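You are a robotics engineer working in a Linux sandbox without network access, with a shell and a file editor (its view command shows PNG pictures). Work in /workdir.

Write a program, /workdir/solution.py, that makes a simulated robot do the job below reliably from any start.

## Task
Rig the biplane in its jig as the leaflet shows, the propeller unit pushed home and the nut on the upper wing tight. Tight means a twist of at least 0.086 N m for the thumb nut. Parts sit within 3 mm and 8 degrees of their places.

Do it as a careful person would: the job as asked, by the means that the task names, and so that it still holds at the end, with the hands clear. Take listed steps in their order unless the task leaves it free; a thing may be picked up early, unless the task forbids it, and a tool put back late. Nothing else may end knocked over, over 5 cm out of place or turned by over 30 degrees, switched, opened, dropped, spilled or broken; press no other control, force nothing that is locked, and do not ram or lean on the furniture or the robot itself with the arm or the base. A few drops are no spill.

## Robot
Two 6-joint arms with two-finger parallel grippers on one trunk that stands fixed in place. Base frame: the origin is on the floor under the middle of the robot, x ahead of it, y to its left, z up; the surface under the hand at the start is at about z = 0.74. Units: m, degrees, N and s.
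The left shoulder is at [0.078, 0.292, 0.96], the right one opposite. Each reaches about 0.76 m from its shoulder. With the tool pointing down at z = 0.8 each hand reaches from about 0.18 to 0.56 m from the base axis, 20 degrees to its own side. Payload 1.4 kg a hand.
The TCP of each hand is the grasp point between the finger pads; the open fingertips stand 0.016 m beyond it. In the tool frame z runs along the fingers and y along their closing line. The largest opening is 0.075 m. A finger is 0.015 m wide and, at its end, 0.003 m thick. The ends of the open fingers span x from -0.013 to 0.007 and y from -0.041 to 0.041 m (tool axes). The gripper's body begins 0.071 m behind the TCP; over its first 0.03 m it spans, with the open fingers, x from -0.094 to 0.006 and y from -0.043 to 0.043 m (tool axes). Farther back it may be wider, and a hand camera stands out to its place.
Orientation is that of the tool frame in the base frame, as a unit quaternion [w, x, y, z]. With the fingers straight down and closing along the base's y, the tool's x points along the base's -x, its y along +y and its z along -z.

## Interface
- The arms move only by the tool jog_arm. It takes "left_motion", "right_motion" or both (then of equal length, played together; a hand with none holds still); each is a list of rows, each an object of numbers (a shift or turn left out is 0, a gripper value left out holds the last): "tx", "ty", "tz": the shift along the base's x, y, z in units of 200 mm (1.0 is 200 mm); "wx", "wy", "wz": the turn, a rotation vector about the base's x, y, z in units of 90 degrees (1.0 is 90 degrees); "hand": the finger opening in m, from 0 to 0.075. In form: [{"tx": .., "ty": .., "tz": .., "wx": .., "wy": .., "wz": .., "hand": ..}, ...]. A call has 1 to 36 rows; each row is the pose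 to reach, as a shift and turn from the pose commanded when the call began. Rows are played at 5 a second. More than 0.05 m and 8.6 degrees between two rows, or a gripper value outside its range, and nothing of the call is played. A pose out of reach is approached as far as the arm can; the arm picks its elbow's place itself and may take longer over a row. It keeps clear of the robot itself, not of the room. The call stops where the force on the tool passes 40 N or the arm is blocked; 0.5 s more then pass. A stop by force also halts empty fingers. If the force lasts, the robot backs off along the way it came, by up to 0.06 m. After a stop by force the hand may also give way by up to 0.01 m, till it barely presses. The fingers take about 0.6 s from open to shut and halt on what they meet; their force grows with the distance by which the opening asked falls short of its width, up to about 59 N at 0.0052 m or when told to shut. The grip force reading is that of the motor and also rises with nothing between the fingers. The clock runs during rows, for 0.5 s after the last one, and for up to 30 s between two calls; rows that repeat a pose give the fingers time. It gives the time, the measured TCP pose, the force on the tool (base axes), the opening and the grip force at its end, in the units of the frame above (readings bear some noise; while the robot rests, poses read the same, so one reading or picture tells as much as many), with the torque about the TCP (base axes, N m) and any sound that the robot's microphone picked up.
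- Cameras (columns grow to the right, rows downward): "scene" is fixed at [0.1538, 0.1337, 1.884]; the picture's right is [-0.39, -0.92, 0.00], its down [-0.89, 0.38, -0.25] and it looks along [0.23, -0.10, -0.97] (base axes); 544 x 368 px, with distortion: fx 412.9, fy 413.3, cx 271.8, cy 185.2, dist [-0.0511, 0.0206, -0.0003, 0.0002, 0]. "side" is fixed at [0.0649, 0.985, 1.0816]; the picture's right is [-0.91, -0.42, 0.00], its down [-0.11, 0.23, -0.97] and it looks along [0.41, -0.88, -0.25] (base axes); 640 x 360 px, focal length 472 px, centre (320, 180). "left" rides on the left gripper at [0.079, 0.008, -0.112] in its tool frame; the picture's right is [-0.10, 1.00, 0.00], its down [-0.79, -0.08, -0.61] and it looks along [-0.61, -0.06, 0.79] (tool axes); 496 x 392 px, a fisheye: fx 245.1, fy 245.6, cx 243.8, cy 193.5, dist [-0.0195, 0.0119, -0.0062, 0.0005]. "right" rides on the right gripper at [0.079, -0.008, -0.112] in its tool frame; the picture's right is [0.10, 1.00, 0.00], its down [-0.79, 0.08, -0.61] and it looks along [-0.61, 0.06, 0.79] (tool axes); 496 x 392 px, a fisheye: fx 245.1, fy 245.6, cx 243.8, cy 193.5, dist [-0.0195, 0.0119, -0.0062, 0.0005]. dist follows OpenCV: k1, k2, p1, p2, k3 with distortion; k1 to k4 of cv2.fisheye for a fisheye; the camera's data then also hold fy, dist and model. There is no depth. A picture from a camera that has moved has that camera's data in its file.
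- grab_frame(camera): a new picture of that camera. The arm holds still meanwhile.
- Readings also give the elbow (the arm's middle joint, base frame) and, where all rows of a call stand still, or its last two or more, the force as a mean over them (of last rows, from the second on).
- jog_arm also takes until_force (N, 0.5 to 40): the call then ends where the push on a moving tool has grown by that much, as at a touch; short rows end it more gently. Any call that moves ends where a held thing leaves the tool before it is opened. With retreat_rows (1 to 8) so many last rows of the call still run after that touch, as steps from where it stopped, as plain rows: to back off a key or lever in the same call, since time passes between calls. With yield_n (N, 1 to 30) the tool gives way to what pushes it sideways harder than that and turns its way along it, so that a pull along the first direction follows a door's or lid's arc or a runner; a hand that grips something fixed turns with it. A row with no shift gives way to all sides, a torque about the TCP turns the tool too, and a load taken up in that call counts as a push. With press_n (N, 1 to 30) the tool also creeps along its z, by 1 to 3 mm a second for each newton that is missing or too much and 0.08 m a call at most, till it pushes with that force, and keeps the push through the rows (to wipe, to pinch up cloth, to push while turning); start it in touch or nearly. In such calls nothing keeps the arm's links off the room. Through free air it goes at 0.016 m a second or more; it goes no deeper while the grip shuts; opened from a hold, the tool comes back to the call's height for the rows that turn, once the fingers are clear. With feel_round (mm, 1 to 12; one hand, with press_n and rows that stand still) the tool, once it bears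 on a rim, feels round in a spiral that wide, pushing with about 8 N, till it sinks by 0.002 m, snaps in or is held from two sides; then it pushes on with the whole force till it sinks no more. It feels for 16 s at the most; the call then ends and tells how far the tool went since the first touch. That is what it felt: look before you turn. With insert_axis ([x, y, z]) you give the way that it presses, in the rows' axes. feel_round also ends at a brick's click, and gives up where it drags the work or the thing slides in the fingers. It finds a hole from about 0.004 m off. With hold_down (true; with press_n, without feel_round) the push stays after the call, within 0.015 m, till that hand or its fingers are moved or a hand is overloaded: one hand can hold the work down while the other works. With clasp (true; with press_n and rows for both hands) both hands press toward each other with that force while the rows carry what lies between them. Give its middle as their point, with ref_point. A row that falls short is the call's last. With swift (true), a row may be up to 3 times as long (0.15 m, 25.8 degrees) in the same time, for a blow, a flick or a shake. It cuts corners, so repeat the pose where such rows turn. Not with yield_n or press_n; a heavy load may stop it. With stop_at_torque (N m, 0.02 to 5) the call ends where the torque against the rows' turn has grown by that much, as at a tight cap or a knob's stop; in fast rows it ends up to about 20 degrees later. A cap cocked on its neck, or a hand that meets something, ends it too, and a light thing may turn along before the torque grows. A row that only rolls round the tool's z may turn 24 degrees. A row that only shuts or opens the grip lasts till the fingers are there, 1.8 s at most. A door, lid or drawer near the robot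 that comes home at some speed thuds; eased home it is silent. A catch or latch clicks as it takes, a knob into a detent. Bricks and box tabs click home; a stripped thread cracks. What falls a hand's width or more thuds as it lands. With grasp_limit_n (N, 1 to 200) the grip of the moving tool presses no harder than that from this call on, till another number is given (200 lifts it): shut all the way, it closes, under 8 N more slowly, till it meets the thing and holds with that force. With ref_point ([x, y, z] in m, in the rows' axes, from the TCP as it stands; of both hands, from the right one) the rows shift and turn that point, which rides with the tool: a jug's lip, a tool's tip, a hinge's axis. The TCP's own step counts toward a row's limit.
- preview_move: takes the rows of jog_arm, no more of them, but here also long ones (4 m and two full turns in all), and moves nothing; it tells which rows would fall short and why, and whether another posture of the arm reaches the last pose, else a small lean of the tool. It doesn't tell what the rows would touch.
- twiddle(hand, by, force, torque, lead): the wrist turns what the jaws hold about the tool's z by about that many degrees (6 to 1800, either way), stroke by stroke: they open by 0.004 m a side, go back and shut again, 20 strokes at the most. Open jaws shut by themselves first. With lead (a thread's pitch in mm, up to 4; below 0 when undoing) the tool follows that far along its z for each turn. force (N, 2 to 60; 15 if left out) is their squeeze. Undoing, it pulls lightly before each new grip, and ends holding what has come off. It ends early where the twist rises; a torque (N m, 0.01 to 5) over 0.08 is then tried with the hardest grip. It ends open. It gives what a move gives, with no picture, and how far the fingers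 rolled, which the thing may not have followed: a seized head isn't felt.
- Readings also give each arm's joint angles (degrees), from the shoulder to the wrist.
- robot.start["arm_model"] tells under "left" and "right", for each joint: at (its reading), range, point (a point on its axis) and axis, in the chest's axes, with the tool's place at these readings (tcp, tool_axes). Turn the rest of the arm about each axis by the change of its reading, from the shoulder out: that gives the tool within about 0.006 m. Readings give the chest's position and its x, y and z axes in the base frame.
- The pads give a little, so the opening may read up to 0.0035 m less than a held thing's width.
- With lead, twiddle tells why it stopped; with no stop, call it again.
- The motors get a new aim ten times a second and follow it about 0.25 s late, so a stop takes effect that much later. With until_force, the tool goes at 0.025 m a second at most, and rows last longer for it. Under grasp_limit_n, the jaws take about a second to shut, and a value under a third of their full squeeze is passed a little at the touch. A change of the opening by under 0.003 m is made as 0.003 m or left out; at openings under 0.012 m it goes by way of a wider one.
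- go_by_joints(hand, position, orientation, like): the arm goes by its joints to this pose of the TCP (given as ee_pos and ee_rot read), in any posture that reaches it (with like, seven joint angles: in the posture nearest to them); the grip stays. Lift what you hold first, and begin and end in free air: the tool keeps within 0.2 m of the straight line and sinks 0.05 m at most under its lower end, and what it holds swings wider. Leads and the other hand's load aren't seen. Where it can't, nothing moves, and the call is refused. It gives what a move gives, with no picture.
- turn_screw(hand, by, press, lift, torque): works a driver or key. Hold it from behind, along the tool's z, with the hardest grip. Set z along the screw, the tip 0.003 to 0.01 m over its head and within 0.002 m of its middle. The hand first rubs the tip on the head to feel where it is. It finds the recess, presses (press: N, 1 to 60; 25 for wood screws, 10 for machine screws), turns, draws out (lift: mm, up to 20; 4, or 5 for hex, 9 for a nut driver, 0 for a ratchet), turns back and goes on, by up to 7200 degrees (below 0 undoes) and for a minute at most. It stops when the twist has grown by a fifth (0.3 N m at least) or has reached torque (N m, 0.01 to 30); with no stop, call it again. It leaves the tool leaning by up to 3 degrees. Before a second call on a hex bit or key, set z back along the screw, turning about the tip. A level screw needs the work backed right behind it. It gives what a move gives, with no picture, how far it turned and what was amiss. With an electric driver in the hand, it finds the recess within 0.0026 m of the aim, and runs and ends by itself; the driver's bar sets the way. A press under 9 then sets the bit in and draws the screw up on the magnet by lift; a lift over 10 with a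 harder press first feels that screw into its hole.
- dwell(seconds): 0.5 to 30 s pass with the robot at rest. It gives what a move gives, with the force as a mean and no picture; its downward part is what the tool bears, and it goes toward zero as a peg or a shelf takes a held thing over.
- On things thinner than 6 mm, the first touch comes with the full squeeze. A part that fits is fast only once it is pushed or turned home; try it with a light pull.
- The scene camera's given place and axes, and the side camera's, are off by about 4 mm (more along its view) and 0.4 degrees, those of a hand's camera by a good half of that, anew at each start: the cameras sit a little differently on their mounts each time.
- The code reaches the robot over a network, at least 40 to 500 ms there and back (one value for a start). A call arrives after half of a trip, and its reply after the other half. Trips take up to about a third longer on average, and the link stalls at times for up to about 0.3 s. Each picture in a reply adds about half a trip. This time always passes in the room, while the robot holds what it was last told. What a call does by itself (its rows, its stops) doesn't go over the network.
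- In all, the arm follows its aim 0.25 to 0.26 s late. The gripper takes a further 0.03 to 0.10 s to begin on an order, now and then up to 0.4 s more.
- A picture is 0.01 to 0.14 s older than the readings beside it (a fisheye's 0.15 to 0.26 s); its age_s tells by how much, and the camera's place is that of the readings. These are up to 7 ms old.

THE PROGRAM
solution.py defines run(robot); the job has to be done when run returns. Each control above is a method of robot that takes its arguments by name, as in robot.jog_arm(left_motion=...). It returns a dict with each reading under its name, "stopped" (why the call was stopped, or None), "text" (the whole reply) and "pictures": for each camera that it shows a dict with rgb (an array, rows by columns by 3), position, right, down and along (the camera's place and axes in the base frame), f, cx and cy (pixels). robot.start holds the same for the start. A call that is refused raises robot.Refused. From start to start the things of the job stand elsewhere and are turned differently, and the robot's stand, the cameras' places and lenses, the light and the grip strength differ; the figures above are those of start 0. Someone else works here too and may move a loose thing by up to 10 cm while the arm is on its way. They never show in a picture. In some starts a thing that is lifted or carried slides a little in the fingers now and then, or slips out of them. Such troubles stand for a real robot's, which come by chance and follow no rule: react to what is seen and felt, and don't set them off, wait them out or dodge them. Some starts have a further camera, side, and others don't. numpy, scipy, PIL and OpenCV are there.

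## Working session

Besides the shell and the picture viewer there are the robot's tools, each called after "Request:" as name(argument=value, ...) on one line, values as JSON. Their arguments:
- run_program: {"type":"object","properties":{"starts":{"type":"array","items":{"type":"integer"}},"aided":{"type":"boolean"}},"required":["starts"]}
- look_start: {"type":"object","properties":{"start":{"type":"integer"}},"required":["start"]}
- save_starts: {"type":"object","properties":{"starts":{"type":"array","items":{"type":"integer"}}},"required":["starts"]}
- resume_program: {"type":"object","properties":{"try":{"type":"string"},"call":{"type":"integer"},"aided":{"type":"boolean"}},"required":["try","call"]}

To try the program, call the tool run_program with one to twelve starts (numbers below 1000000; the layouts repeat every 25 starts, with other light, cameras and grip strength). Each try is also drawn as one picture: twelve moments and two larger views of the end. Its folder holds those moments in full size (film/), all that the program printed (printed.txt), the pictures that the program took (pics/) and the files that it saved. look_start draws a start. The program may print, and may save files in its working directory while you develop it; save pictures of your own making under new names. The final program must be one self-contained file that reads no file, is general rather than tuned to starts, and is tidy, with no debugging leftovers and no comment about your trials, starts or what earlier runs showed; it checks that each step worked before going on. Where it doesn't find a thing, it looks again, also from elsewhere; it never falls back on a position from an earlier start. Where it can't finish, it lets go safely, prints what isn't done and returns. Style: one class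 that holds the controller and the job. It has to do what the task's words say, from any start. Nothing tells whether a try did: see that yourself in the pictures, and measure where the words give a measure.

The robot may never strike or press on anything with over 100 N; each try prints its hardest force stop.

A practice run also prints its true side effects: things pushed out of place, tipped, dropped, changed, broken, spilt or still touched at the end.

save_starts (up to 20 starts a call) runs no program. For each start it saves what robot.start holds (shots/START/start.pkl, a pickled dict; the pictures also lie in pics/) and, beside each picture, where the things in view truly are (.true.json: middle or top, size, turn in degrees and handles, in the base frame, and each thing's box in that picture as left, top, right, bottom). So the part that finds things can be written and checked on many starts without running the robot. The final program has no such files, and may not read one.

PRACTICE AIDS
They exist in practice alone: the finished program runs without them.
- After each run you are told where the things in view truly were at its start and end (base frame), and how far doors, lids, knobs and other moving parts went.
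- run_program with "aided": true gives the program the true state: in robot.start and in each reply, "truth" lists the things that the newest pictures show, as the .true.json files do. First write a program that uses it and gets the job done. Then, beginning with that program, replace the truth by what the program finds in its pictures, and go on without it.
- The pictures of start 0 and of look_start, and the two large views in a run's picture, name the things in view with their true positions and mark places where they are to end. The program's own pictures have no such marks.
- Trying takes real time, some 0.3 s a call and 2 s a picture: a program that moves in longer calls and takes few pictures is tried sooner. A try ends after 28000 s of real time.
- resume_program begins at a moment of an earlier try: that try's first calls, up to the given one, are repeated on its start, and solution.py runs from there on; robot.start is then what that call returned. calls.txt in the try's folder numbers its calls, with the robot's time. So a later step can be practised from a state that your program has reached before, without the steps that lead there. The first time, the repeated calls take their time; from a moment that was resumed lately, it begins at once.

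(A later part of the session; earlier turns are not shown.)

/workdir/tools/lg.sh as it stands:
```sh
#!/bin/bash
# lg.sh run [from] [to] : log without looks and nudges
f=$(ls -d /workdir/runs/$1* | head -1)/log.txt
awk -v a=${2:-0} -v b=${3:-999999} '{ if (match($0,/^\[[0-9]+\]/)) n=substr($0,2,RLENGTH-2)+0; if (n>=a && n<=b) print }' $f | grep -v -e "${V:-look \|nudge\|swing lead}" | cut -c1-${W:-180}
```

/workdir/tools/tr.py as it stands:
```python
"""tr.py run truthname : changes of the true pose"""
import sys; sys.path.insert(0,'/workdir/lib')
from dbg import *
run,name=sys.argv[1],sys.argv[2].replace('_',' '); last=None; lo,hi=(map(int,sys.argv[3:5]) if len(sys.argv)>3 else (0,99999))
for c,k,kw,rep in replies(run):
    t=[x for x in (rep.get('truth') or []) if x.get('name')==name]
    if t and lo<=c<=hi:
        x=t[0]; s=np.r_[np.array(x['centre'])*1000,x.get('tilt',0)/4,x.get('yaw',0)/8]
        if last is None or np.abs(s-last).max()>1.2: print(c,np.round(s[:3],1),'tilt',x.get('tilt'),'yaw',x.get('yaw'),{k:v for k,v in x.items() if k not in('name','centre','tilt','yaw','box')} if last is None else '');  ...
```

```bash
cd /workdir; export OMP_NUM_THREADS=1 OPENBLAS_NUM_THREADS=1; python3 tools/tr.py 046_start421 tailplane 290 640 | cut -c1-100; python3 tools/tr.py 046_start421 fuselage 290 640 | cut -c1-100;  python3 tools/tr.py 046_start421 tail_fin 290 430 | cut -c1-100; sed -n '/^\[40[0-9]\]/,/^\[426\]/p' runs/046_start421/log.txt | cut -c1-150 | head -40; grep "plan fin" runs/046_start421/log.txt
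```

```text
290 [580. -85. 814.] tilt 0 yaw -89.0 {'size': [0.108, 0.038, 0.003], 'foot_top_z': [0.813, 0.816]}
337 [582. -85. 813.] tilt 2 yaw -88.0 
382 [582. -86. 815.] tilt 0 yaw -91.0 
385 [583. -86. 813.] tilt 3 yaw -90.0 
392 [585. -86. 812.] tilt 3 yaw -90.0 
396 [583. -86. 813.] tilt 2 yaw -91.0 
399 [582. -86. 817.] tilt 8 yaw -96.0 
443 [582. -86. 815.] tilt 6 yaw -96.0 
450 [584. -86. 815.] tilt 5 yaw -95.0 
454 [582. -86. 817.] tilt 8 yaw -95.0 
464 [582. -86. 815.] tilt 5 yaw -95.0 
470 [584. -86. 815.] tilt 5 yaw -95.0 
519 [583. -85. 828.] tilt 6 yaw -96.0 
521 [579. -85. 828.] tilt 8 yaw -95.0 
528 [583. -87. 833.] tilt 9 yaw -95.0 
531 [582. -87. 831.] tilt 9 yaw -95.0 
532 [581. -85. 820.] tilt 8 yaw -95.0 
536 [580. -84. 823.] tilt 9 yaw -95.0 
539 [583. -88. 830.] tilt 10 yaw -95.0 
548 [581. -86. 828.] tilt 9 yaw -95.0 
552 [580. -85. 821.] tilt 9 yaw -95.0 
556 [581. -86. 819.] tilt 9 yaw -95.0 
563 [581. -86. 817.] tilt 8 yaw -95.0 
611 [582. -86. 815.] tilt 6 yaw -95.0 
619 [584. -85. 815.] tilt 5 yaw -94.0 
290 [503. -85. 802.] tilt 0 yaw -90.0 {'size': [0.07, 0.193, 0.101], 'foot_top_z': [0.752, 0.853]}
334 [503. -85. 804.] tilt 2 yaw -90.0 
342 [505. -85. 804.] tilt 2 yaw -90.0 
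346 [504. -85. 802.] tilt 0 yaw -90.0 
371 [505. -85. 804.] tilt 2 yaw -90.0 
377 [503. -85. 804.] tilt 2 yaw -91.0 
385 [505. -85. 804.] tilt 3 yaw -90.0 
392 [507. -85. 805.] tilt 3 yaw -90.0 
396 [505. -85. 804.] tilt 2 yaw -91.0 
399 [504. -85. 802.] tilt 0 yaw -91.0 
442 [504. -85. 804.] tilt 2 yaw -91.0 
450 [506. -85. 804.] tilt 3 yaw -90.0 
454 [504. -85. 802.] tilt 0 yaw -90.0 
464 [505. -85. 805.] tilt 3 yaw -90.0 
474 [507. -85. 805.] tilt 4 yaw -90.0 
519 [505. -84. 817.] tilt 3 yaw -91.0 
521 [501. -84. 814.] tilt 1 yaw -90.0 
528 [505. -87. 817.] tilt 0 yaw -90.0 
532 [503. -84. 806.] tilt 1 yaw -90.0 
536 [502. -83. 808.] tilt 0 yaw -90.0 
539 [506. -87. 814.] tilt 1 yaw -90.0 
548 [504. -86. 813.] tilt 1 yaw -90.0 
552 [503. -84. 806.] tilt 0 yaw -90.0 
556 [503. -85. 804.] tilt 0 yaw -90.0 
563 [504. -85. 802.] tilt 0 yaw -90.0 
610 [504. -85. 804.] tilt 2 yaw -90.0 
619 [506. -86. 804.] tilt 3 yaw -89.0 
290 [ 542. -486.  770.] tilt 2 yaw -90.0 {'size': [0.003, 0.035, 0.051], 'foot_top_z': [0.744, 0.796
297 [ 543. -486.  795.] tilt 2 yaw -90.0 
300 [581. -79. 852.] tilt 0 yaw -88.0 
306 [583. -80. 854.] tilt 0 yaw -89.0 
318 [584. -81. 852.] tilt 0 yaw -89.0 
319 [583. -81. 849.] tilt 0 yaw -89.0 
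320 [583. -82. 845.] tilt 1 yaw -89.0 
324 [585. -86. 846.] tilt 1 yaw -90.0 
327 [586. -84. 847.] tilt 1 yaw -90.0 
330 [586. -84. 845.] tilt 0 yaw -90.0 
332 [585. -85. 842.] tilt 1 yaw -90.0 
333 [585. -85. 840.] tilt 1 yaw -90.0 
339 [587. -84. 840.] tilt 1 yaw -90.0 
346 [586. -85. 851.] tilt 1 yaw -91.0 
349 [586. -85. 849.] tilt 0 yaw -91.0 
351 [585. -86. 845.] tilt 0 yaw -91.0 
361 [587. -84. 846.] tilt 1 yaw -92.0 
369 [585. -86. 841.] tilt 0 yaw -92.0 
377 [585. -87. 837.] tilt 1 yaw -91.0 
382 [587. -86. 839.] tilt 1 yaw -91.0 
385 [588. -86. 837.] tilt 1 yaw -91.0 
392 [590. -86. 836.] tilt 1 yaw -91.0 
396 [587. -87. 837.] tilt 1 yaw -91.0 
399 [587. -87. 858.] tilt 1 yaw -91.0 
403 [ 175. -368.  980.] tilt 24 yaw -115.0 
409 [ 410. -167.  851.] tilt 57 yaw -69.0 
410 [ 431. -181.  868.] tilt 60 yaw -66.0 
412 [585. -86. 853.] tilt 1 yaw -91.0 
429 [584. -87. 851.] tilt 0 yaw -91.0 
430 [583. -88. 844.] tilt 1 yaw -91.0 
[400] TROUBLE the fin didn't go in
[400] MARK trouble clock 811.9 cpu 136 20:25:48
[407] reseat fuselage 0.55 0.65 [ 0.17  0.67  0.19  0.19 -0.26  0.03]
[407] look left q 0.65 jig 87/0.78 LW 83/0.57 tai 30/0.38 UW 6/0.89 fus 105/0.65 pyl 22/0.69 nut 16/0.63
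[411] look right q 0.59 jig 109/0.61 LW 110/0.51 tai 33/0.36 UW 18/0.62 fus 160/0.53 pyl 9/0.78 nut 7/0.53 fin 14/0.82
[411]     confirm tailplane gaps [ 0.86 -0.62 -0.2   0.86 -0.24 -0.15] rot [ 0.38 -0.12  0.84] doubt 0.27
[411]     confirm fuselage gaps [ 0.35  0.72 -0.09  0.33 -0.23  0.04] rot [ 0.1  -0.09 -0.62] doubt 0.41
[411]     confirm lower wing gaps [0.21 0.29 0.24 0.35 0.29 0.1 ] rot [-0.07  0.06 -0.07] doubt 0.28
[413] look right q 0.67 jig 69/0.79 tai 80/0.47 fus 36/0.74 nut 19/0.63 fin 10/0.72
[415] look right q 0.67 jig 70/0.78 tai 80/0.54 fus 38/0.72 nut 19/0.64 fin 10/0.71
[416] look left q 0.65 jig 60/0.60 LW 51/0.65 tai 52/0.43 fus 88/0.81 nut 7/0.62 fin 25/0.71
[416] guard 301 0.018 [0.64 0.65 0.65] [1.64 1.69 1.64]
[420] refit tailplane 0.32 -> 0.65 [ 0.42  0.14  2.62 -2.29 -8.08  0.4 ]
[420] reseat tailplane 0.65 0.65 [ 1.53 -0.63  0.72  1.25 -0.72  4.47]
[420] look left q 0.58 jig 89/0.53 LW 109/0.55 tai 39/0.65 LS 10/0.60 RS 12/0.49 fus 184/0.54 pro 23/0.60 pyl 32/0.64 nut 9/0.75 fin 9/0.80
[421] settle left True [0.54 1.49 0.78 0.27 0.09 0.02] in 1
[423] reseat tailplane 0.60 0.60 [ 1.02 -1.21  0.88  0.74 -0.5   4.6 ]
[423] look left q 0.60 jig 93/0.57 LW 106/0.53 LS 10/0.50 RS 11/0.46 fus 186/0.56 pro 23/0.65 pyl 30/0.65 nut 6/0.65 tai 36/0.60 fin 9/0.81
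[425]       nudge [ 0.26  0.    0.    0.25 -0.54 -0.31] got [ 0.24 -0.03  0.    0.39 -0.58 -0.63]
[425] settle left True [ 0.52 -0.03 -0.07  0.46 -0.58 -0.02] in 2
[425] guarding at [-47.17   0.61  28.  ] way [ 0.88 -0.1  -0.47] [-0.52  0.03  0.07 -0.46  0.58  0.02]
[425] MARK ready fin clock 902.3 cpu 148 20:27:58
[426] reseat tailplane 0.70 0.70 [ 0.81 -0.05  0.87  0.45 -2.09  4.68]
[285] plan fin right seat 0.6 lean 32 34 at [ 1.96  0.   37.87] 0.4s
[699] plan fin left hand 8.6 lean 153 149 at [1.15 0.   6.56] 1.0s
[719] plan fin right seat 2.9 lean 44 45 at [ 1.1   0.   41.15] 1.2s
```

```bash
cd /workdir; for s in 402 422; do echo "== $s"; awk '/MARK fitted right strut/{p=1} /MARK fitted upper wing/{p=0} p{print}' runs/046_start$s/log.txt | grep -E "swung|shaken|lowered|TROUBLE|MARK (ready|ins|ent)|plan|take|DISPL|ABORT|confirm" | cut -c1-190 | sed 's/  */ /g; s/clock.*//' | head -62; done
```

```text
== 402
[760] plan upper wing left seat 0.9 lean 15 15 at [ 0. 84.31 2. ] 0.9s
[774] take upper wing True width 51.2 force 27.4 off plan [ 0.44 -0.69 -0.42 -0.81 0.77 -0.61]
[780] MARK ready upper wing 
[812] swung gaps [-0.94 0.23 9.55 -0.94 0.27 9.79 -0.76 0.29 7.51 -1.12 0.21 11.83] rot [ 2.06 -0.77 0.16] doubt 0.44
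[812] MARK entered upper wing 
[815] lowered gaps [-0.17 -1.64 2.68 -0.17 -1.51 2.86 0.25 -1.56 4.24 -0.59 -1.6 1.3 ] rot [-1.4 -0.58 0.4 ] doubt 1.45
[819] shaken gaps [ 0.52 -0.33 2.6 0.52 -0.11 2.92 1.24 -0.21 3.49 -0.21 -0.23 2.03] rot [-0.69 -1.02 0.7 ] doubt 0.68
[822] lowered gaps [-0.67 -1.24 2.48 -0.67 -1.19 2.79 -0.51 -1.2 3.81 -0.84 -1.23 1.46] rot [-1.12 -0.99 0.17] doubt 1.35
[826] shaken gaps [ 0.4 1.63 2.37 0.4 1.85 2.67 1.12 1.75 3.13 -0.32 1.74 1.91] rot [-0.58 -0.96 0.7 ] doubt 0.58
[829] lowered gaps [-0.24 -1.41 3.25 -0.25 -1.31 3.57 0.06 -1.33 5.2 -0.55 -1.39 1.63] rot [-1.71 -1.03 0.3 ] doubt 1.30
[833] shaken gaps [ 0.67 0.69 2.55 0.66 0.97 2.87 1.59 0.84 3.49 -0.26 0.82 1.93] rot [-0.74 -1.03 0.89] doubt 0.55
[836] lowered gaps [-0.13 -1.63 2.33 -0.13 -1.48 2.61 0.35 -1.55 3.44 -0.61 -1.57 1.5 ] rot [-0.93 -0.89 0.47] doubt 1.28
[839] lowered gaps [-0.08 -0.39 6.08 -0.08 -0.28 6.23 0.26 -0.25 9.3 -0.42 -0.41 3.01] rot [-3. -0.51 0.34] doubt 0.55
[839] MARK inserted upper wing 
[845] confirm upper wing gaps [-0.56 2.68 5.71 -0.56 2.72 5.78 -0.44 2.77 8.49 -0.67 2.64 3. ] rot [-2.62 -0.23 0.12] doubt 0.58
[848] DISPLACED upper wing gaps [-0.59 2.34 5.78 -0.59 2.41 5.82 -0.38 2.43 8.29 -0.8 2.32 3.31] rot [-2.38 -0.13 0.2 ] doubt 0.41
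[848] TROUBLE the upper wing isn't home
[855] confirm right strut gaps [ 0.68 0.16 -0.77 0.68 0.14 -0.68] rot [ 0.04 -0.35 -0.08] doubt 0.36
[857] confirm left strut gaps [ 0.01 0.42 -0.82 0.01 0.57 -0.88] rot [-0.88 0.24 0.61] doubt 0.37
[857] confirm pylon gaps [ 0.18 0.59 0.05 0.17 0.29 -0. ] rot [ 0.02 0.17 -0.96] doubt 0.30
[857] confirm propeller gaps [-1.22 -0.01 0.55 -1.34 -0.02 0.12] rot [-2.02 -3.08 0.62] doubt 0.35
[857] confirm fin gaps [ 0.21 -0.07 0.06 0.21 -0.09 -0.15] rot [-0.28 1.02 -0.11] doubt 0.28
[857] confirm fuselage gaps [-0.22 0.43 0.31 -0.21 -0.22 0.21] rot [ 2.19 0.06 -0.18] doubt 0.32
[857] confirm lower wing gaps [ 0.36 0.26 -0.2 -0.29 0.26 -0.15] rot [ 0.02 -0.08 0.34] doubt 0.28
[859] plan upper wing right seat 0.2 lean 10 8 at [ 0. -49.34 2. ] 0.8s
[872] take upper wing True width 51.2 force 27.5 off plan [ 0.82 -0.87 0.46 0.39 1.06 -0.05]
[878] MARK ready upper wing 
[895] swung gaps [-0.56 -0.26 10.95 -0.56 -0.25 11.01 -0.55 -0.24 12.11 -0.57 -0.27 9.85] rot [-1.08 -0.18 0.01] doubt 0.49
[895] MARK entered upper wing 
[898] lowered gaps [-1.46 0.42 0.53 -1.46 0.5 0.54 -1.2 0.46 0.84 -1.71 0.46 0.22] rot [-0.3 -0.03 0.24] doubt 0.47
[898] MARK inserted upper wing 
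[902] confirm upper wing gaps [-0.54 0.9 0.19 -0.54 0.86 0.26 -0.66 0.88 1.09 -0.42 0.87 -0.64] rot [-0.82 -0.22 -0.12] doubt 0.57
== 422
[703] plan upper wing left seat 0.9 lean 11 8 at [ 0. 81.61 2. ] 0.9s
[707] take upper wing False width 66.9 force 0.1 off plan [ -1.36 -10.22 -57.38 0.24 0.12 -0.09]
[710] plan upper wing left seat 0.8 lean 19 16 at [ 0. 72.71 2. ] 0.9s
[715] take upper wing False width 68.1 force 0.2 off plan [ -1.34 -18.38 -56.65 -0.12 0.19 0.09]
[719] plan upper wing left seat 1.3 lean 22 19 at [ 0. 73.39 2. ] 0.8s
[724] take upper wing False width 66.9 force 0.1 off plan [ -1.14 -22.17 -58.06 -0.39 -0.12 -0.16]
[727] plan upper wing left seat 1.0 lean 35 30 at [ 0. -26.1 2. ] 0.9s
[731] take upper wing False width 66.9 force 0.1 off plan [ -4.98 -35.41 -49.77 0.12 0.68 -0.12]
[735] plan upper wing left seat 0.6 lean 29 24 at [ 0. -19.51 2. ] 0.8s
[747] take upper wing True width 51.3 force 30.8 off plan [ 0.05 0.14 -1. -0.39 0. 0.01]
[753] MARK ready upper wing 
[805] swung gaps [ 0.75 -0.13 13.85 0.75 0.02 13.9 1.25 -0.06 13.97 0.24 -0.06 13.78] rot [-0.09 -0.18 0.48] doubt 0.50
[809] shaken gaps [ 0.77 -0.41 13.88 0.77 -0.13 13.89 1.72 -0.26 14.14 -0.18 -0.28 13.63] rot [-0.24 -0.06 0.91] doubt 0.49
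[842] swung gaps [ 0.85 -0.17 14.29 0.85 -0.23 14.31 0.68 -0.02 9.67 1.02 -0.38 18.92] rot [ 4.42 -0.09 -0.16] doubt 0.75
[846] shaken gaps [ 1.51 -1.39 14.28 1.51 -1.34 14.19 1.69 -1.22 10.03 1.34 -1.51 18.43] rot [4.01 0.29 0.18] doubt 0.66
[868] swung gaps [ 0.94 -0.19 13.99 0.94 -0.21 14.02 0.89 -0.01 9.24 0.99 -0.39 18.76] rot [ 4.55 -0.1 -0.05] doubt 0.75
[872] shaken gaps [ 0.9 -0.46 13.93 0.9 -0.41 13.88 1.06 -0.27 9.43 0.75 -0.6 18.37] rot [4.27 0.18 0.15] doubt 0.61
[908] swung gaps [ 0.96 -0.75 14.05 0.96 -0.58 13.97 1.54 -0.66 13.74 0.38 -0.67 14.27] rot [0.25 0.25 0.55] doubt 0.72
[912] shaken gaps [ 1.93 -1.2 14.03 1.93 -0.92 13.87 2.86 -1.06 13.95 1. -1.07 13.95] rot [-0. 0.49 0.89] doubt 0.59
[931] swung gaps [ 0.92 -0.86 13.64 0.92 -0.95 13.48 0.61 -0.91 13.51 1.24 -0.91 13.61] rot [ 0.05 0.51 -0.3 ] doubt 0.56
[935] shaken gaps [ 1.26 -0.89 13.65 1.26 -0.92 13.4 1.15 -0.91 13.67 1.37 -0.91 13.38] rot [-0.14 0.8 -0.1 ] doubt 0.56
[958] swung gaps [ 0.45 -0.55 14.07 0.45 -0.29 13.8 1.28 -0.39 12.42 -0.38 -0.44 15.44] rot [1.44 0.86 0.8 ] doubt 0.74
[962] shaken gaps [ 0.57 -1.12 13.99 0.57 -0.75 13.64 1.75 -0.91 12.59 -0.62 -0.96 15.05] rot [1.16 1.12 1.14] doubt 0.66
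[963] TROUBLE the upper wing didn't go in
[968] confirm right strut gaps [-0.93 -0.11 -0.7 -0.93 -0.02 -0.85] rot [-0.02 0.65 0.35] doubt 0.47
[968] confirm left strut gaps [-0.15 -0.17 -0.92 -0.15 -0.18 -0.95] rot [-0.45 0.09 -0.01] doubt 0.47
[970] confirm pylon gaps [-0.29 0.55 -0.03 -0.29 0.33 -0.08] rot [ 0.07 0.15 -0.71] doubt 0.38
[970] confirm propeller gaps [-1. 0.04 -0.39 -0.96 0.04 -0.47] rot [-0.42 -3.04 -0.17] doubt 0.41
[972] confirm fin gaps [-0.32 0.09 -0.18 -0.34 -0. -0.77] rot [ 0.08 2.78 -0.42] doubt 0.29
[972] confirm fuselage gaps [ 0.17 -0.22 0.2 0.18 0.3 0.15] rot [0.23 0.04 0.38] doubt 0.34
[972] confirm lower wing gaps [ 0.31 -0.37 -0.18 0.41 -0.37 -0.16] rot [ 0.01 -0.03 -0.05] doubt 0.34
[978] MARK ready upper wing 
[1003] swung gaps [ 0.56 -0.82 14. 0.56 -0.83 13.79 0.52 -0.82 13. 0.6 -0.83 14.79] rot [ 0.86 0.66 -0.03] doubt 1.34
[1007] shaken gaps [ 0.78 -1.25 14.09 0.77 -1.1 13.81 1.27 -1.17 13.14 0.28 -1.18 14.76] rot [0.77 0.87 0.48] doubt 1.13
[1035] swung gaps [ 0.91 -0.81 14.17 0.91 -0.67 14.13 1.37 -0.73 13.59 0.45 -0.74 14.71] rot [0.53 0.13 0.44] doubt 0.81
[1039] shaken gaps [ 1.02 -1.14 14.17 1.02 -0.92 14.07 1.73 -1.02 13.63 0.3 -1.04 14.61] rot [0.47 0.33 0.68] doubt 0.79
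[1065] swung gaps [ 0.92 -0.32 14.08 0.92 -0.3 14.17 0.97 -0.31 13.63 0.87 -0.31 14.62] rot [ 0.48 -0.27 0.05] doubt 0.73
[1069] shaken gaps [ 0.99 -0.86 13.96 0.99 -0.77 13.96 1.29 -0.81 13.51 0.7 -0.82 14.42] rot [ 0.44 -0. 0.28] doubt 0.72
[1088] swung gaps [ 0.98 -0.28 13.95 0.98 -0.36 13.89 0.69 -0.32 13.1 1.26 -0.33 14.74] rot [ 0.79 0.17 -0.27] doubt 0.71
[1092] shaken gaps [ 1.06 -0.78 13.93 1.06 -0.74 13.8 1.16 -0.76 13.18 0.95 -0.77 14.55] rot [0.65 0.4 0.1 ] doubt 0.70
[1147] swung gaps [ 0.72 -0.71 15.44 0.71 -0.95 14.9 -0.09 -0.83 15.32 1.51 -0.84 15.02] rot [-0.13 1.71 -0.76] doubt 0.60
[1151] shaken gaps [ 0.9 -1.47 15.46 0.89 -1.64 14.85 0.32 -1.55 15.6 1.48 -1.56 14.72] rot [-0.41 1.95 -0.56] doubt 0.59
[1190] swung gaps [ 0.66 -0.95 14.73 0.64 -0.91 15.56 0.82 -0.92 14.34 0.49 -0.93 15.95] rot [ 0.77 -2.65 0.14] doubt 1.15
[1194] shaken gaps [ 0.58 -1.42 15.92 0.57 -1.14 16.19 1.56 -1.23 13.91 -0.41 -1.33 18.2 ] rot [ 2.06 -0.83 0.92] doubt 1.42
[1195] TROUBLE the upper wing didn't go in
[1200] confirm right strut gaps [-0.36 0.33 0.22 -0.36 0.42 -0. ] rot [0.34 0.93 0.37] doubt 0.56
[1202] confirm left strut gaps [ 0.26 -0.26 -0.59 0.26 -0.13 -0.59] rot [-0.12 -0.01 0.54] doubt 0.39
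[1202] confirm pylon gaps [ 0.22 -0.03 -0.2 0.21 -0.27 -0.26] rot [ 0. 0.19 -0.77] doubt 0.35
[1202] confirm propeller gaps [-1.13 0.14 0.03 -1.09 0.14 -0.13] rot [-0.78 -3.17 -0.18] doubt 0.30
[1204] confirm fin gaps [ 0.24 -0.9 -0.62 0.23 -1. -1.07] rot [-0.53 2.17 -0.48] doubt 0.37
[1204] confirm fuselage gaps [ 0.08 -0.36 0.43 0.08 0.63 0.37] rot [0.38 0.04 0.7 ] doubt 0.34
[1204] confirm lower wing gaps [ 0.65 -0.49 -0.47 0.9 -0.49 -0.79] rot [-0.17 -0.2 -0.13] doubt 0.34
[1210] MARK ready upper wing 
[1249] swung gaps [ 1.19 -1.8 15.25 1.18 -1.96 15.68 0.63 -1.88 16.19 1.73 -1.89 14.74] rot [-0.7 -1.36 -0.52] doubt 1.08
[1253] shaken gaps [ 1.5 -2.98 15.42 1.5 -3.05 15.74 1.25 -3.01 16.44 1.75 -3.03 14.71] rot [-0.82 -1.01 -0.23] doubt 1.07
[1281] swung gaps [ 1.02 -1.39 14.77 1.02 -1.28 14.76 1.41 -1.33 14.51 0.62 -1.34 15.02] rot [0.24 0.04 0.38] doubt 0.47
[1285] shaken gaps [ 0.97 -2.34 14.75 0.97 -2.1 14.67 1.77 -2.21 14.66 0.17 -2.22 14.77] rot [0.05 0.25 0.76] doubt 0.46
[1306] swung gaps [ 1.04 -1.97 14.89 1.04 -2.16 14.97 0.43 -2.06 14.76 1.65 -2.07 15.11] rot [ 0.16 -0.26 -0.58] doubt 0.45
[1310] shaken gaps [ 1.03 -2.67 14.83 1.03 -2.83 14.87 0.5 -2.75 14.65 1.55 -2.76 15.05] rot [ 0.19 -0.11 -0.5 ] doubt 0.44
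[1328] swung gaps [ 1.1 -2.12 14.87 1.1 -2.18 14.75 0.9 -2.15 14.9 1.3 -2.15 14.73] rot [-0.08 0.4 -0.19] doubt 0.45
[1332] shaken gaps [ 0.59 -2.98 14.72 0.59 -2.92 14.46 0.76 -2.95 14.67 0.42 -2.95 14.51] rot [-0.08 0.81 0.16] doubt 0.44
[1356] swung gaps [ 1.03 -1.56 14.89 1.03 -1.56 14.74 1.03 -1.56 14.5 1.03 -1.56 15.13] rot [0.3 0.48 0. ] doubt 0.45
```

```bash
cd /workdir; export OMP_NUM_THREADS=1 OPENBLAS_NUM_THREADS=1; cat tools/tv.py | head -30; awk '/MARK fitted right strut/{p=1} /MARK fitted upper wing/{p=0} p{print}' runs/046_start422/log.txt | grep -E "swung|shaken|lowered|TROUBLE|MARK (ready|ins|ent)|plan|take|DISPL|ABORT|confirm upper" | cut -c1-190 | sed 's/  */ /g; s/clock.*//' | tail -n +49 | head -22;  tools/lg.sh 046_start422 700 712 | head -20; grep -E "^\[(70[0-9]|71[0-9]|80[0-9])\] look" runs/046_start422/log.txt | cut -c1-170
```

```text
"""tv.py run part truthname from to : estimate against truth, relative to the fuselage"""
import sys; sys.path.insert(0,'/workdir/lib')
from dbg import *
run,n,k,a,b=sys.argv[1:6]; a,b=int(a),int(b); S=set(snaps(run)); q=None
for c,kind,kw,rep in replies(run):
    if not a<=c<=b: continue
    t={x['name']:x for x in rep.get('truth',[])}
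    if kind=='jog_arm':
        h='left' if 'left_motion' in kw else 'right'; print(c,'jog',h,len(kw[h+'_motion']),np.array(rep[h+'_ee_pos'])/MM,np.delete(rep[h+'_joint angles'],2))
    if c in S and k in t and 'fuselage' in t:
        r,shot=load(run,c); s=shot.seen.get(n)
        if s: print(c,'   ',shot.camera,'true',np.array(t[k]['centre'])/MM,t[k]['tilt'],'fus',np.array(t['fuselage']['centre'])/MM,t['fuselage']['tilt'],'est gaps',r.gaps(n).mean(0)/MM,'%d/%.2f'%(s.count,s.fit))
[1360] shaken gaps [ 0.9 -2.54 14.69 0.9 -2.48 14.46 1.12 -2.51 14.15 0.68 -2.51 15. ] rot [0.4 0.74 0.21] doubt 0.44
[1386] swung gaps [ 0.79 -1.88 14.84 0.79 -1.97 14.75 0.48 -1.93 14.63 1.1 -1.93 14.96] rot [ 0.16 0.28 -0.3 ] doubt 0.45
[1390] shaken gaps [ 0.45 -2.84 14.78 0.45 -2.88 14.55 0.33 -2.86 14.38 0.56 -2.86 14.95] rot [ 0.27 0.72 -0.11] doubt 0.44
[1391] TROUBLE the upper wing didn't go in
[1401] plan upper wing right hand 4.8 lean 124 152 at [ 0. 50.75 2. ] 2.5s
[1417] take upper wing True width 51.3 force 30.6 off plan [ 0.12 0.17 -0.3 -0.46 0.06 -0.1 ]
[1417] plan upper wing left seat 2.7 lean 60 42 at [ 0. -50.84 2. ] 2.3s
[1434] take upper wing True width 51.3 force 25.8 off plan [ 2.21 -1.97 -1.95 0.82 -0.06 0.29]
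[1444] MARK ready upper wing 
[1486] swung gaps [-0.52 0.09 9.85 -0.52 -0.07 9.84 -1.06 0.02 8.96 0.02 0. 10.73] rot [ 0.84 0.02 -0.51] doubt 0.45
[1486] MARK entered upper wing 
[1489] lowered gaps [ 0.79 -2.44 2.7 0.79 -2.41 2.79 0.86 -2.39 4.73 0.72 -2.46 0.77] rot [-1.89 -0.28 0.08] doubt 1.25
[1493] shaken gaps [ 0.81 -4.04 3.05 0.81 -4. 2.97 0.96 -3.98 5.15 0.66 -4.06 0.87] rot [-2.04 0.26 0.14] doubt 1.26
[1496] lowered gaps [ 0.75 -1.99 2.9 0.75 -1.96 3.03 0.83 -1.93 5.37 0.67 -2.02 0.56] rot [-2.29 -0.43 0.09] doubt 1.25
[1500] shaken gaps [ 0.54 -3.67 2.8 0.54 -3.62 2.85 0.69 -3.58 5.54 0.38 -3.71 0.1 ] rot [-2.6 -0.18 0.15] doubt 1.26
[1503] lowered gaps [ 0.44 -3.32 2.74 0.44 -3.26 2.8 0.61 -3.22 5.71 0.28 -3.36 -0.17] rot [-2.81 -0.19 0.16] doubt 1.25
[1507] shaken gaps [ 0.68 -3.09 2.7 0.68 -3.04 2.6 0.85 -2.97 5.89 0.51 -3.15 -0.6 ] rot [-3.1 0.31 0.15] doubt 1.25
[1510] lowered gaps [ 0.7 -0.64 2.75 0.7 -0.69 2.84 0.54 -0.58 5.99 0.86 -0.75 -0.41] rot [-3.06 -0.28 -0.15] doubt 1.24
[1510] MARK inserted upper wing 
[1514] confirm upper wing gaps [ 0.72 -0.03 1.77 0.72 0.06 1.78 1.02 0.1 5.02 0.42 -0.08 -1.47] rot [-3.1 -0.04 0.29] doubt 0.88
[1517] DISPLACED upper wing gaps [ 0.32 -0.03 2.01 0.32 -0.09 2.08 0.09 0.03 5.24 0.56 -0.15 -1.15] rot [-3.05 -0.2 -0.22] doubt 0.59
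[1517] TROUBLE the upper wing isn't home
[703] inspect upper wing True [ 13.29 328.39  14.33  -1.2   -0.01  -3.  ] doubt 0.6
[703] plan upper wing left seat 0.9 lean 11 8 at [ 0.   81.61  2.  ] 0.9s
[707] take upper wing False width 66.9 force 0.1 off plan [ -1.36 -10.22 -57.38   0.24   0.12  -0.09]
[710] inspect upper wing True [ 12.79 328.45  14.6   -1.05   0.23  -2.86] doubt 0.4
[710] plan upper wing left seat 0.8 lean 19 16 at [ 0.   72.71  2.  ] 0.9s
[703] look left q 0.54 jig 66/0.60 LW 60/0.44 tai 20/0.58 fin 15/0.72 LS 25/0.61 UW 115/0.37 fus 25/0.50
[706] look left q 0.58 UW 84/0.26
[710] look left q 0.59 jig 54/0.50 LW 39/0.46 LS 13/0.69 RS 5/0.64 UW 117/0.36 fus 65/0.52 pro 19/0.64 pyl 7/0.67
[714] look left q 0.55 UW 114/0.24
[719] look left q 0.53 jig 9/0.71 UW 125/0.37
[804] look left q 0.72 jig 47/0.53 tai 57/0.64 fin 36/0.80 fus 67/0.81 pro 64/0.75 nut 14/0.65 UW 88/0.45
[805] look right q 0.52 jig 61/0.46 LW 71/0.58 tai 15/0.48 fin 13/0.63 LS 6/0.30 RS 17/0.35 fus 61/0.37 pro 27/0.60 pyl 8/0.35 nut 11/0.52 UW 65/0.42
[808] look left q 0.72 jig 48/0.53 tai 58/0.64 fin 36/0.80 fus 67/0.80 pro 65/0.75 nut 14/0.64 UW 87/0.41
[809] look right q 0.52 jig 60/0.48 LW 70/0.58 tai 15/0.48 fin 13/0.62 LS 5/0.31 RS 17/0.35 fus 62/0.37 pro 27/0.59 pyl 8/0.32 nut 10/0.48 UW 67/0.46
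```

```bash
cd /workdir; export OMP_NUM_THREADS=1 OPENBLAS_NUM_THREADS=1; cat tools/sn.py; grep -n -B1 -A16 "^def upper_wing\|^def wing\|^def pylon\|^def strut" src/b_models.py | cut -c1-190 | head -70
```

```text
"""sn.py run cols scale call[:name[:half_mm]]... -> v/a.png ; 'all' for every snapshot; suffix ! = no dots"""
import sys; sys.path.insert(0,'/workdir/lib')
from dbg import *
import os; os.path.exists('/workdir/v/a.png') and os.remove('/workdir/v/a.png')
run,cols,scale=sys.argv[1],int(sys.argv[2]),float(sys.argv[3]); items=sys.argv[4:]
if items==['all']: items=list(map(str,snaps(run)))
ims=[]
for it in items:
    dots=not it.endswith('!'); a=it.rstrip('!').split(':'); r,shot=load(run,a[0])
    if len(a)==1: ims.append(draw(r,shot,scale,text='%s %s'%(a[0],shot.camera),dots=dots))
    else:
        nm=a[1].replace('_',' '); off=np.array(eval(a[3]))*MM if len(a)>3 else None
        p=apply(r.where(nm),off) if off is not None else r.where(nm)[:3,3] if nm.endswith('tool') else r.middle(nm)
        ims.append(around(r,shot,p,float(a[2])*MM if len(a)>2 else .05,int(400*scale),text='%s %s'%(a[0],shot.camera),dots=dots))
cv2.imwrite('/workdir/v/a.png',tile(ims,cols))
91-
92:def wing(paint):
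93-    return prism(mirrored([(-26, 128), (-20, 137), (-6, 140), (14, 138), (26, 130)]), 0, 4, paint)
94-
95-
96-def lower_wing():
97-    top, middle, span, long, inner, socket, slot, wide = 4, -2, 96, 11.5, 8.2, 11, 2, 5
98-    solids = [wing("red")]
99-    for k in BOTH:
100-        solids += [box(-22, 22, k * 14.7, k * 17.1, top, 8.8, "burnt"), mark(oblong(-12, k * 55, 2.2, 2.2), top, "hole")]
101-        for j in BOTH:
102-            solids += [box(middle - long, middle + long, k * span + j * slot, k * span + j * wide, top, socket, "burnt"),
103-                       box(middle + j * inner, middle + j * long, k * span - slot, k * span + slot, top, socket, "birch", "burnt")]
104-    return solids
105-
106-
107:def upper_wing():
108-    top = 4
109-    solids = [wing("cream")]
110-    for k in BOTH:
111-        solids += [mark(oblong(k * 9, 0, 2.2, 2.2), top, "hole"), mark(oblong(2, k * 96, 8.4, 1.9), top, "hole"),
112-                   mark([(-24, k * 48.5), (-24, k * 59.8), (24.3, k * 79.5), (24.3, k * 68)], top, "red")]
113-    return solids
114-
115-
116-def tailplane():
117-    top = 3
118-    return [prism(mirrored([(-19, 16.3), (-12.2, 46), (-2.2, 54), (11.8, 54), (19, 46)]), 0, top, "red"),
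119-            mark(oblong(0, 0, 6.4, 1.6), top, "hole")] + [mark(oblong(k * 13, 0, 1.6, 1.6), top, "hole") for k in BOTH]
120-
121-
122-def fuselage():
123-    nose, kink, waist, boom, end, wide, slim, top, belly, deck, under = -57.9, -42.5, 38, 72.3, 135, 13, 7.7, 28, -4.9, 24.4, 10.2
--
143-
144:def strut():
145-    tab, wide, waist, foot, lower, upper, head = 8, 11.2, 6, 11, 24.2, 41, 53.9
146-    pieces = [[(6, 0), (tab, 2), (tab, foot)], [(wide, foot), (wide, 15.3), (waist, lower)], [(waist, lower), (waist, upper)],
147-              [(waist, upper), (wide, 50.5), (wide, head)], [(tab, head), (tab, 57.4), (6.3, 59.6)]]
148-    return [prism([(k * w, z) for w, z in piece for k in BOTH], -1.5, 1.5, "walnut", "burnt", 1) for piece in pieces]
149-
150-
151-def fin():
152-    foot, root, half = 12, 15, 1.5
153-    return [prism([(-13.5, root), (-5.1, 40.6), (4, 50.7), (16.1, 49.9), (21.3, 36), (18.5, root)], -half, half, "cream", None, 1),
154-            box(-6.6, 6.6, -half, half, 0, foot, "cream"), box(-9, 9, -half, half, foot, root, "cream")] + [
155-        mark(oblong(10.9, 32.4, 3.2, 15.5), k * half, "red", 1) for k in BOTH]
156-
157-
158-def propeller():
159-    front, half, bevel, hub, thick, pitch = -20, 10.8, 1.1, -26.5, 0.9, 0.4
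160-    cowling = [(front / 2 + i * (-front / 2 - a), j * (half - b), k * (half - c))
--
167-
168:def pylon():
169-    top = 22
170-    return [prism([(i * x, j * y) for x, y in ((17, 4.4), (16, 6)) for i in BOTH for j in BOTH], 0, top, "birch")] + [
171-        mark(oblong(k * 9, 0, 2.3, 2.3), z, "hole") for k in BOTH for z in (0, top)]
172-
173-
174-def nut():
175-    neck, top = 3.5, 12.8
176-    return [rod(0, 0, 9.9, neck, top, "yellow", n=20), rod(0, 0, 6.5, 0, neck, "yellow", n=12)] + [mark(ring(0, 0, 2.1, 8), z, "hole") for z in (0, top)]
177-
178-
179-def finger(k, *corners):
180-    """A piece of a finger from corners (x, inner y, outer y, z)."""
181-    return hull([(x, k * y, z) for x, inner, outer, z in corners for y in (inner, outer)], "robot")
182-
183-
```

```bash
cd /workdir; export OMP_NUM_THREADS=1 OPENBLAS_NUM_THREADS=1; python3 tools/sn.py 046_start422 2 1.3 706 804 805 1280 && python3 tools/tv.py 046_start422 "upper wing" "upper wing" 790 810 | grep -v jog;  python3 tools/tv.py 046_start422 "upper wing" "upper wing" 1275 1286 | grep -v jog; python3 tools/tv.py 046_start422 "upper wing" "upper wing" 1478 1520 | grep -v jog; python3 tools/tr.py 046_start422 upper_wing 1540 1900 | cut -c1-80 | tail -3
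```

```text
791     left true [463. -62. 860.] 1 fus [503. -35. 802.] 0 est gaps [ 2.13 -0.39 19.45] 89/0.47
792     right true [463. -62. 860.] 1 fus [503. -35. 802.] 0 est gaps [ 2.1  -0.46 19.41] 62/0.46
794     left true [462. -63. 861.] 1 fus [503. -35. 802.] 0 est gaps [ 1.4  -0.73 19.48] 87/0.45
795     right true [462. -63. 861.] 1 fus [503. -35. 802.] 0 est gaps [ 1.4  -0.77 19.47] 63/0.48
804     left true [462. -62. 855.] 0 fus [503. -35. 802.] 0 est gaps [ 0.77 -0.12 13.85] 88/0.45
805     right true [462. -62. 855.] 0 fus [503. -35. 802.] 0 est gaps [ 0.75 -0.06 13.88] 65/0.42
808     left true [462. -63. 855.] 0 fus [504. -35. 802.] 0 est gaps [ 0.76 -0.34 13.82] 87/0.41
809     right true [462. -63. 855.] 0 fus [504. -35. 802.] 0 est gaps [ 0.77 -0.27 13.88] 67/0.46
1280     left true [464. -51. 854.] 2 fus [504. -36. 802.] 0 est gaps [ 1.05 -1.37 14.74] 107/0.42
1281     right true [464. -51. 855.] 2 fus [504. -36. 802.] 0 est gaps [ 1.02 -1.34 14.77] 75/0.53
1284     left true [464. -52. 854.] 2 fus [504. -36. 803.] 1 est gaps [ 0.93 -2.17 14.7 ] 105/0.42
1285     right true [464. -52. 855.] 2 fus [504. -36. 803.] 1 est gaps [ 0.97 -2.22 14.71] 76/0.54
1479     left true [462. -37. 859.] 1 fus [504. -35. 802.] 0 est gaps [ 0.89 -0.61 17.56] 83/0.83
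1480     right true [462. -37. 859.] 1 fus [504. -35. 802.] 0 est gaps [ 0.9  -0.65 17.55] 76/0.80
1485     left true [461. -36. 851.] 1 fus [504. -35. 802.] 0 est gaps [-0.57  0.07  9.85] 85/0.82
1486     right true [461. -36. 851.] 1 fus [504. -35. 802.] 0 est gaps [-0.52  0.01  9.85] 72/0.77
1488     left true [462. -41. 845.] 0 fus [504. -36. 805.] 5 est gaps [ 1.17 -2.97  3.68] 83/0.84
1489     right true [462. -41. 845.] 0 fus [504. -36. 805.] 5 est gaps [ 0.79 -2.43  2.75] 72/0.73
1492     left true [462. -41. 845.] 1 fus [504. -36. 805.] 6 est gaps [ 0.94 -3.17  2.92] 83/0.83
1493     right true [462. -41. 845.] 1 fus [504. -36. 805.] 6 est gaps [ 0.81 -4.02  3.01] 70/0.78
1495     left true [462. -39. 846.] 0 fus [504. -36. 804.] 4 est gaps [ 0.64 -0.75  3.06] 83/0.83
1496     right true [462. -39. 846.] 0 fus [504. -36. 804.] 4 est gaps [ 0.75 -1.97  2.97] 71/0.76
1499     left true [462. -41. 845.] 1 fus [504. -36. 804.] 6 est gaps [ 0.65 -2.41  2.68] 83/0.83
1500     right true [462. -41. 845.] 1 fus [504. -36. 804.] 6 est gaps [ 0.54 -3.64  2.82] 68/0.78
1502     left true [462. -41. 845.] 1 fus [504. -36. 804.] 6 est gaps [ 0.62 -2.35  2.84] 83/0.82
1503     right true [462. -41. 845.] 1 fus [504. -36. 804.] 6 est gaps [ 0.44 -3.29  2.77] 69/0.78
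1506     left true [462. -41. 845.] 1 fus [504. -36. 804.] 5 est gaps [ 0.83 -1.85  2.7 ] 82/0.81
1507     right true [462. -41. 845.] 1 fus [504. -36. 804.] 5 est gaps [ 0.68 -3.06  2.65] 68/0.80
1509     left true [462. -39. 845.] 0 fus [504. -36. 804.] 3 est gaps [ 0.36 -0.43  2.79] 82/0.82
1510     right true [462. -39. 845.] 0 fus [504. -36. 804.] 3 est gaps [ 0.7  -0.67  2.79] 71/0.77
1513     left true [462. -36. 844.] 2 fus [504. -35. 802.] 0 est gaps [0.13 0.12 2.36] 80/0.85
1514     right true [462. -36. 844.] 2 fus [504. -35. 802.] 0 est gaps [0.72 0.01 1.78] 82/0.76
1517     right true [462. -36. 844.] 2 fus [504. -35. 802.] 0 est gaps [ 0.32 -0.06  2.04] 118/0.84
1774 [459. -34. 841.] tilt 1 yaw -90.0 
1796 [461. -34. 841.] tilt 0 yaw -90.0 
1816 [459. -34. 841.] tilt 2 yaw -91.0 
```

View /workdir/v/a.png

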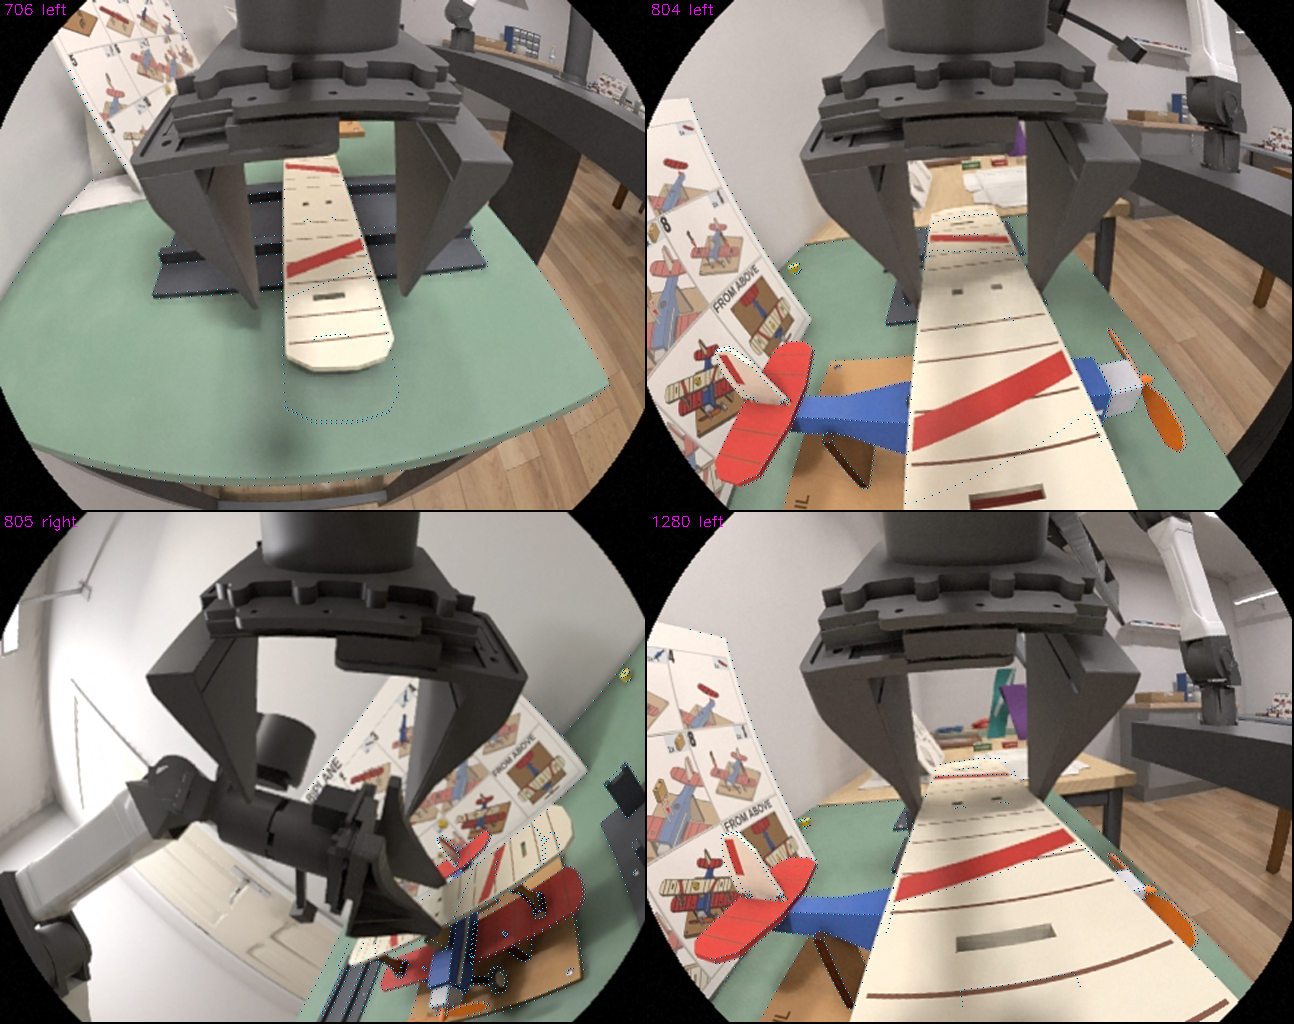

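```bash
cd /workdir; export OMP_NUM_THREADS=1 OPENBLAS_NUM_THREADS=1; python3 tools/tr.py 046_start422 upper_wing 0 740 | cut -c1-80 | head; grep -E "UW [0-9]+/|refit upper|search upper|inspect upper" runs/046_start422/log.txt | sed -E 's/(\] look [a-z]+).*(UW [0-9./]+).*/\1 \2/' | cut -c1-100 | head -70 | paste - - | column -t -s$'\t' | cut -c1-190
```

```text
1 [477. 270. 757.] tilt 0 yaw -90.0 {'size': [0.28, 0.052, 0.004], 'foot_top_z':bash: column: command not found
```

```bash
cd /workdir; sed -n '/^def best_step/,/^def /p;/^def match/,/^def /p;/^def choose/,/^def /p' src/c_vision.py; sed -n '/def jolt/,/def edge_rows/p' src/e_sense.py
```

```text
def match(image, edges, reach, tint):
    """Adds to edge points the likeliest steps of colour along their normals, and how well these fit."""
    step, gap = (0.5, 3) if reach < 10 else (1.0, 2)
    along = np.arange(-reach - (gap + 1) * step, reach + (gap + 1.1) * step, step)
    points = edges.pixel[:, None] + along[:, None] * edges.normal[:, None]
    aside = (edges.normal[:, ::-1] * [1, -1] * np.clip(edges.length / 5, 0.3, 1.3)[:, None])[:, None]
    profile = sum(cv2.remap(image, (points + k * aside).astype(np.float32), None, cv2.INTER_CUBIC, borderMode=cv2.BORDER_REPLICATE)
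                  for k in (-1, 0, 1)) / 3
    light = np.maximum(profile, 1)**1.5
    grain = 10.5 * np.cbrt((light[:, 2 * gap:] + light[:, :-2 * gap]).mean(2) / 2)[:, 1:-1]
    slope = norm(light[:, gap + 1:1 - gap] - light[:, gap - 1:-gap - 1]) / (2 * step)
    before, here, after = slope[:, :-2], slope[:, 1:-1], slope[:, 2:]
    offsets = along[gap + 1:-gap - 1] + step * 0.5 * (before - after) / np.minimum(before - 2 * here + after, -1e-6)
    strength = ((here >= before) & (here > after)) * here**2 / (here**2 + grain**2)
    peaks = np.argsort(-strength, 1)[:, :max(4, int(reach / 2))]
    rows = np.arange(len(peaks))[:, None]
    seen = tone(np.stack([profile[rows, peaks + 1], profile[rows, peaks + 1 + 2 * gap]], 2)) - tint
    known = ~np.isnan(edges.sides[:, None, :, 0])
    expected = np.nan_to_num(edges.sides)[:, None]
    rise = 0.8 * (expected[:, :, 1] - expected[:, :, 0])
    miss, vivid = seen[:, :, 1] - seen[:, :, 0] - rise, norm(chroma(rise))
    cost = (norm(chroma(miss)) / (0.09 + 0.35 * vivid))**2 + (miss.mean(2) / (0.3 + 0.35 * np.abs(rise.mean(2))))**2
    each = (norm(chroma(seen - expected)) / (0.2 + 0.3 * vivid[..., None]))**2 + ((seen - expected).mean(3) / 0.7)**2
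    cost = np.where(known.all(2), cost + 0.4 * each.sum(2), 1 + (each * known).sum(2))
    edges.offsets, edges.scores = offsets[rows, peaks], strength[rows, peaks] * np.exp(-cost / 2)
    return edges


def choose(edges, moved, sigma):
def choose(edges, moved, sigma):
    """How far edge points that have moved along their normals are from their steps, and how surely."""
    miss = edges.offsets - moved[:, None]
    odds = edges.scores * np.exp(-0.5 * (miss / sigma)**2)
    total = odds.sum(1)
    return (odds * miss).sum(1) / (total + 1e-12), total / (total + 0.08)


def edge_slopes(lens, eye, points, normals):
def best_step(edges, slopes, covariance, rng):
    """The likeliest small motion of edge points, searched among draws from its covariance."""
    values, vectors = np.linalg.eigh(covariance)
    root = vectors * np.sqrt(np.maximum(values, 0))
    moves = slopes @ root
    spread, span = np.sqrt((moves**2).sum(1).mean()), int(np.abs(edges.offsets[edges.scores > 0]).max(initial=0)) + 8
    grid, rows = np.arange(-2 * span, 2 * span + 1) / 2, np.arange(len(moves))
    draws = 1.2 * rng.normal(size=(2500, 6))
    draws[0] = 0
    for width in np.geomspace(np.clip(spread / 3.5, 0.9, 4.5), 0.9, 4):
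        odds = (edges.scores[:, None] * np.exp(-0.5 * ((edges.offsets[:, None] - grid[:, None]) / width)**2)).max(2)
        table = np.log1p(odds / 0.15) * edges.weight[:, None]**0.5
        cells = np.clip(np.rint(2 * (draws @ moves.T + span)).astype(int), 0, len(grid) - 1)
        merit = table[rows, cells].sum(1) * 0.3 - 0.5 * (draws**2).sum(1)
        elite = draws[np.argsort(-merit)[:25]]
        scatter = np.linalg.cholesky(np.linalg.inv(moves.T @ moves / len(moves) / (0.4 * width)**2 + 6 * np.eye(6)))
        draws = np.vstack([elite, np.repeat(elite, 24, 0) + rng.normal(size=(600, 6)) @ scatter.T])
    return root @ elite[0]


# -------------------------------------------------------------- height maps

MAP_ORIGIN, MAP_CELLS = np.array([-0.1, -0.92]), (1120, 1840)


def height_map(bodies):
    def jolt(self, hand, size):
        """Allows for an arm having given way."""
        drift = slice(self.arms[hand].errors.stop - 6, self.arms[hand].errors.stop)
        self.covariance[drift, drift] += np.diag(size * DRIFT)**2

    # ---- seeing

    def arm_bodies(self, hand):
        frames, half = self.frames(hand), self.arms[hand].width / 2
        return [(piece.shape, frames[piece.link] @ pose(piece.jaw * half * Y)) for piece in self.pieces]

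    def bodies(self):
        """The shapes and poses of all that is known, and which of them have no colours to rely on."""
        bodies = [(self.shapes[name], self.where(name)) for name in self.present] + self.arm_bodies("left") + self.arm_bodies("right")
        return bodies, [i for i in range(len(bodies)) if i >= len(self.present) or self.present[i] == "leaflet"]

    def edges_of(self, camera, names, spacing):
        bodies, vague = self.bodies()
        wanted, arms = [self.present.index(name) for name in names], range(len(self.present), len(bodies))
        return outline(bodies, wanted, self.lenses[camera], self.where(camera), spacing, arms, [i for i in vague if i not in wanted])

    def edge_rows(self, camera, edges):
```

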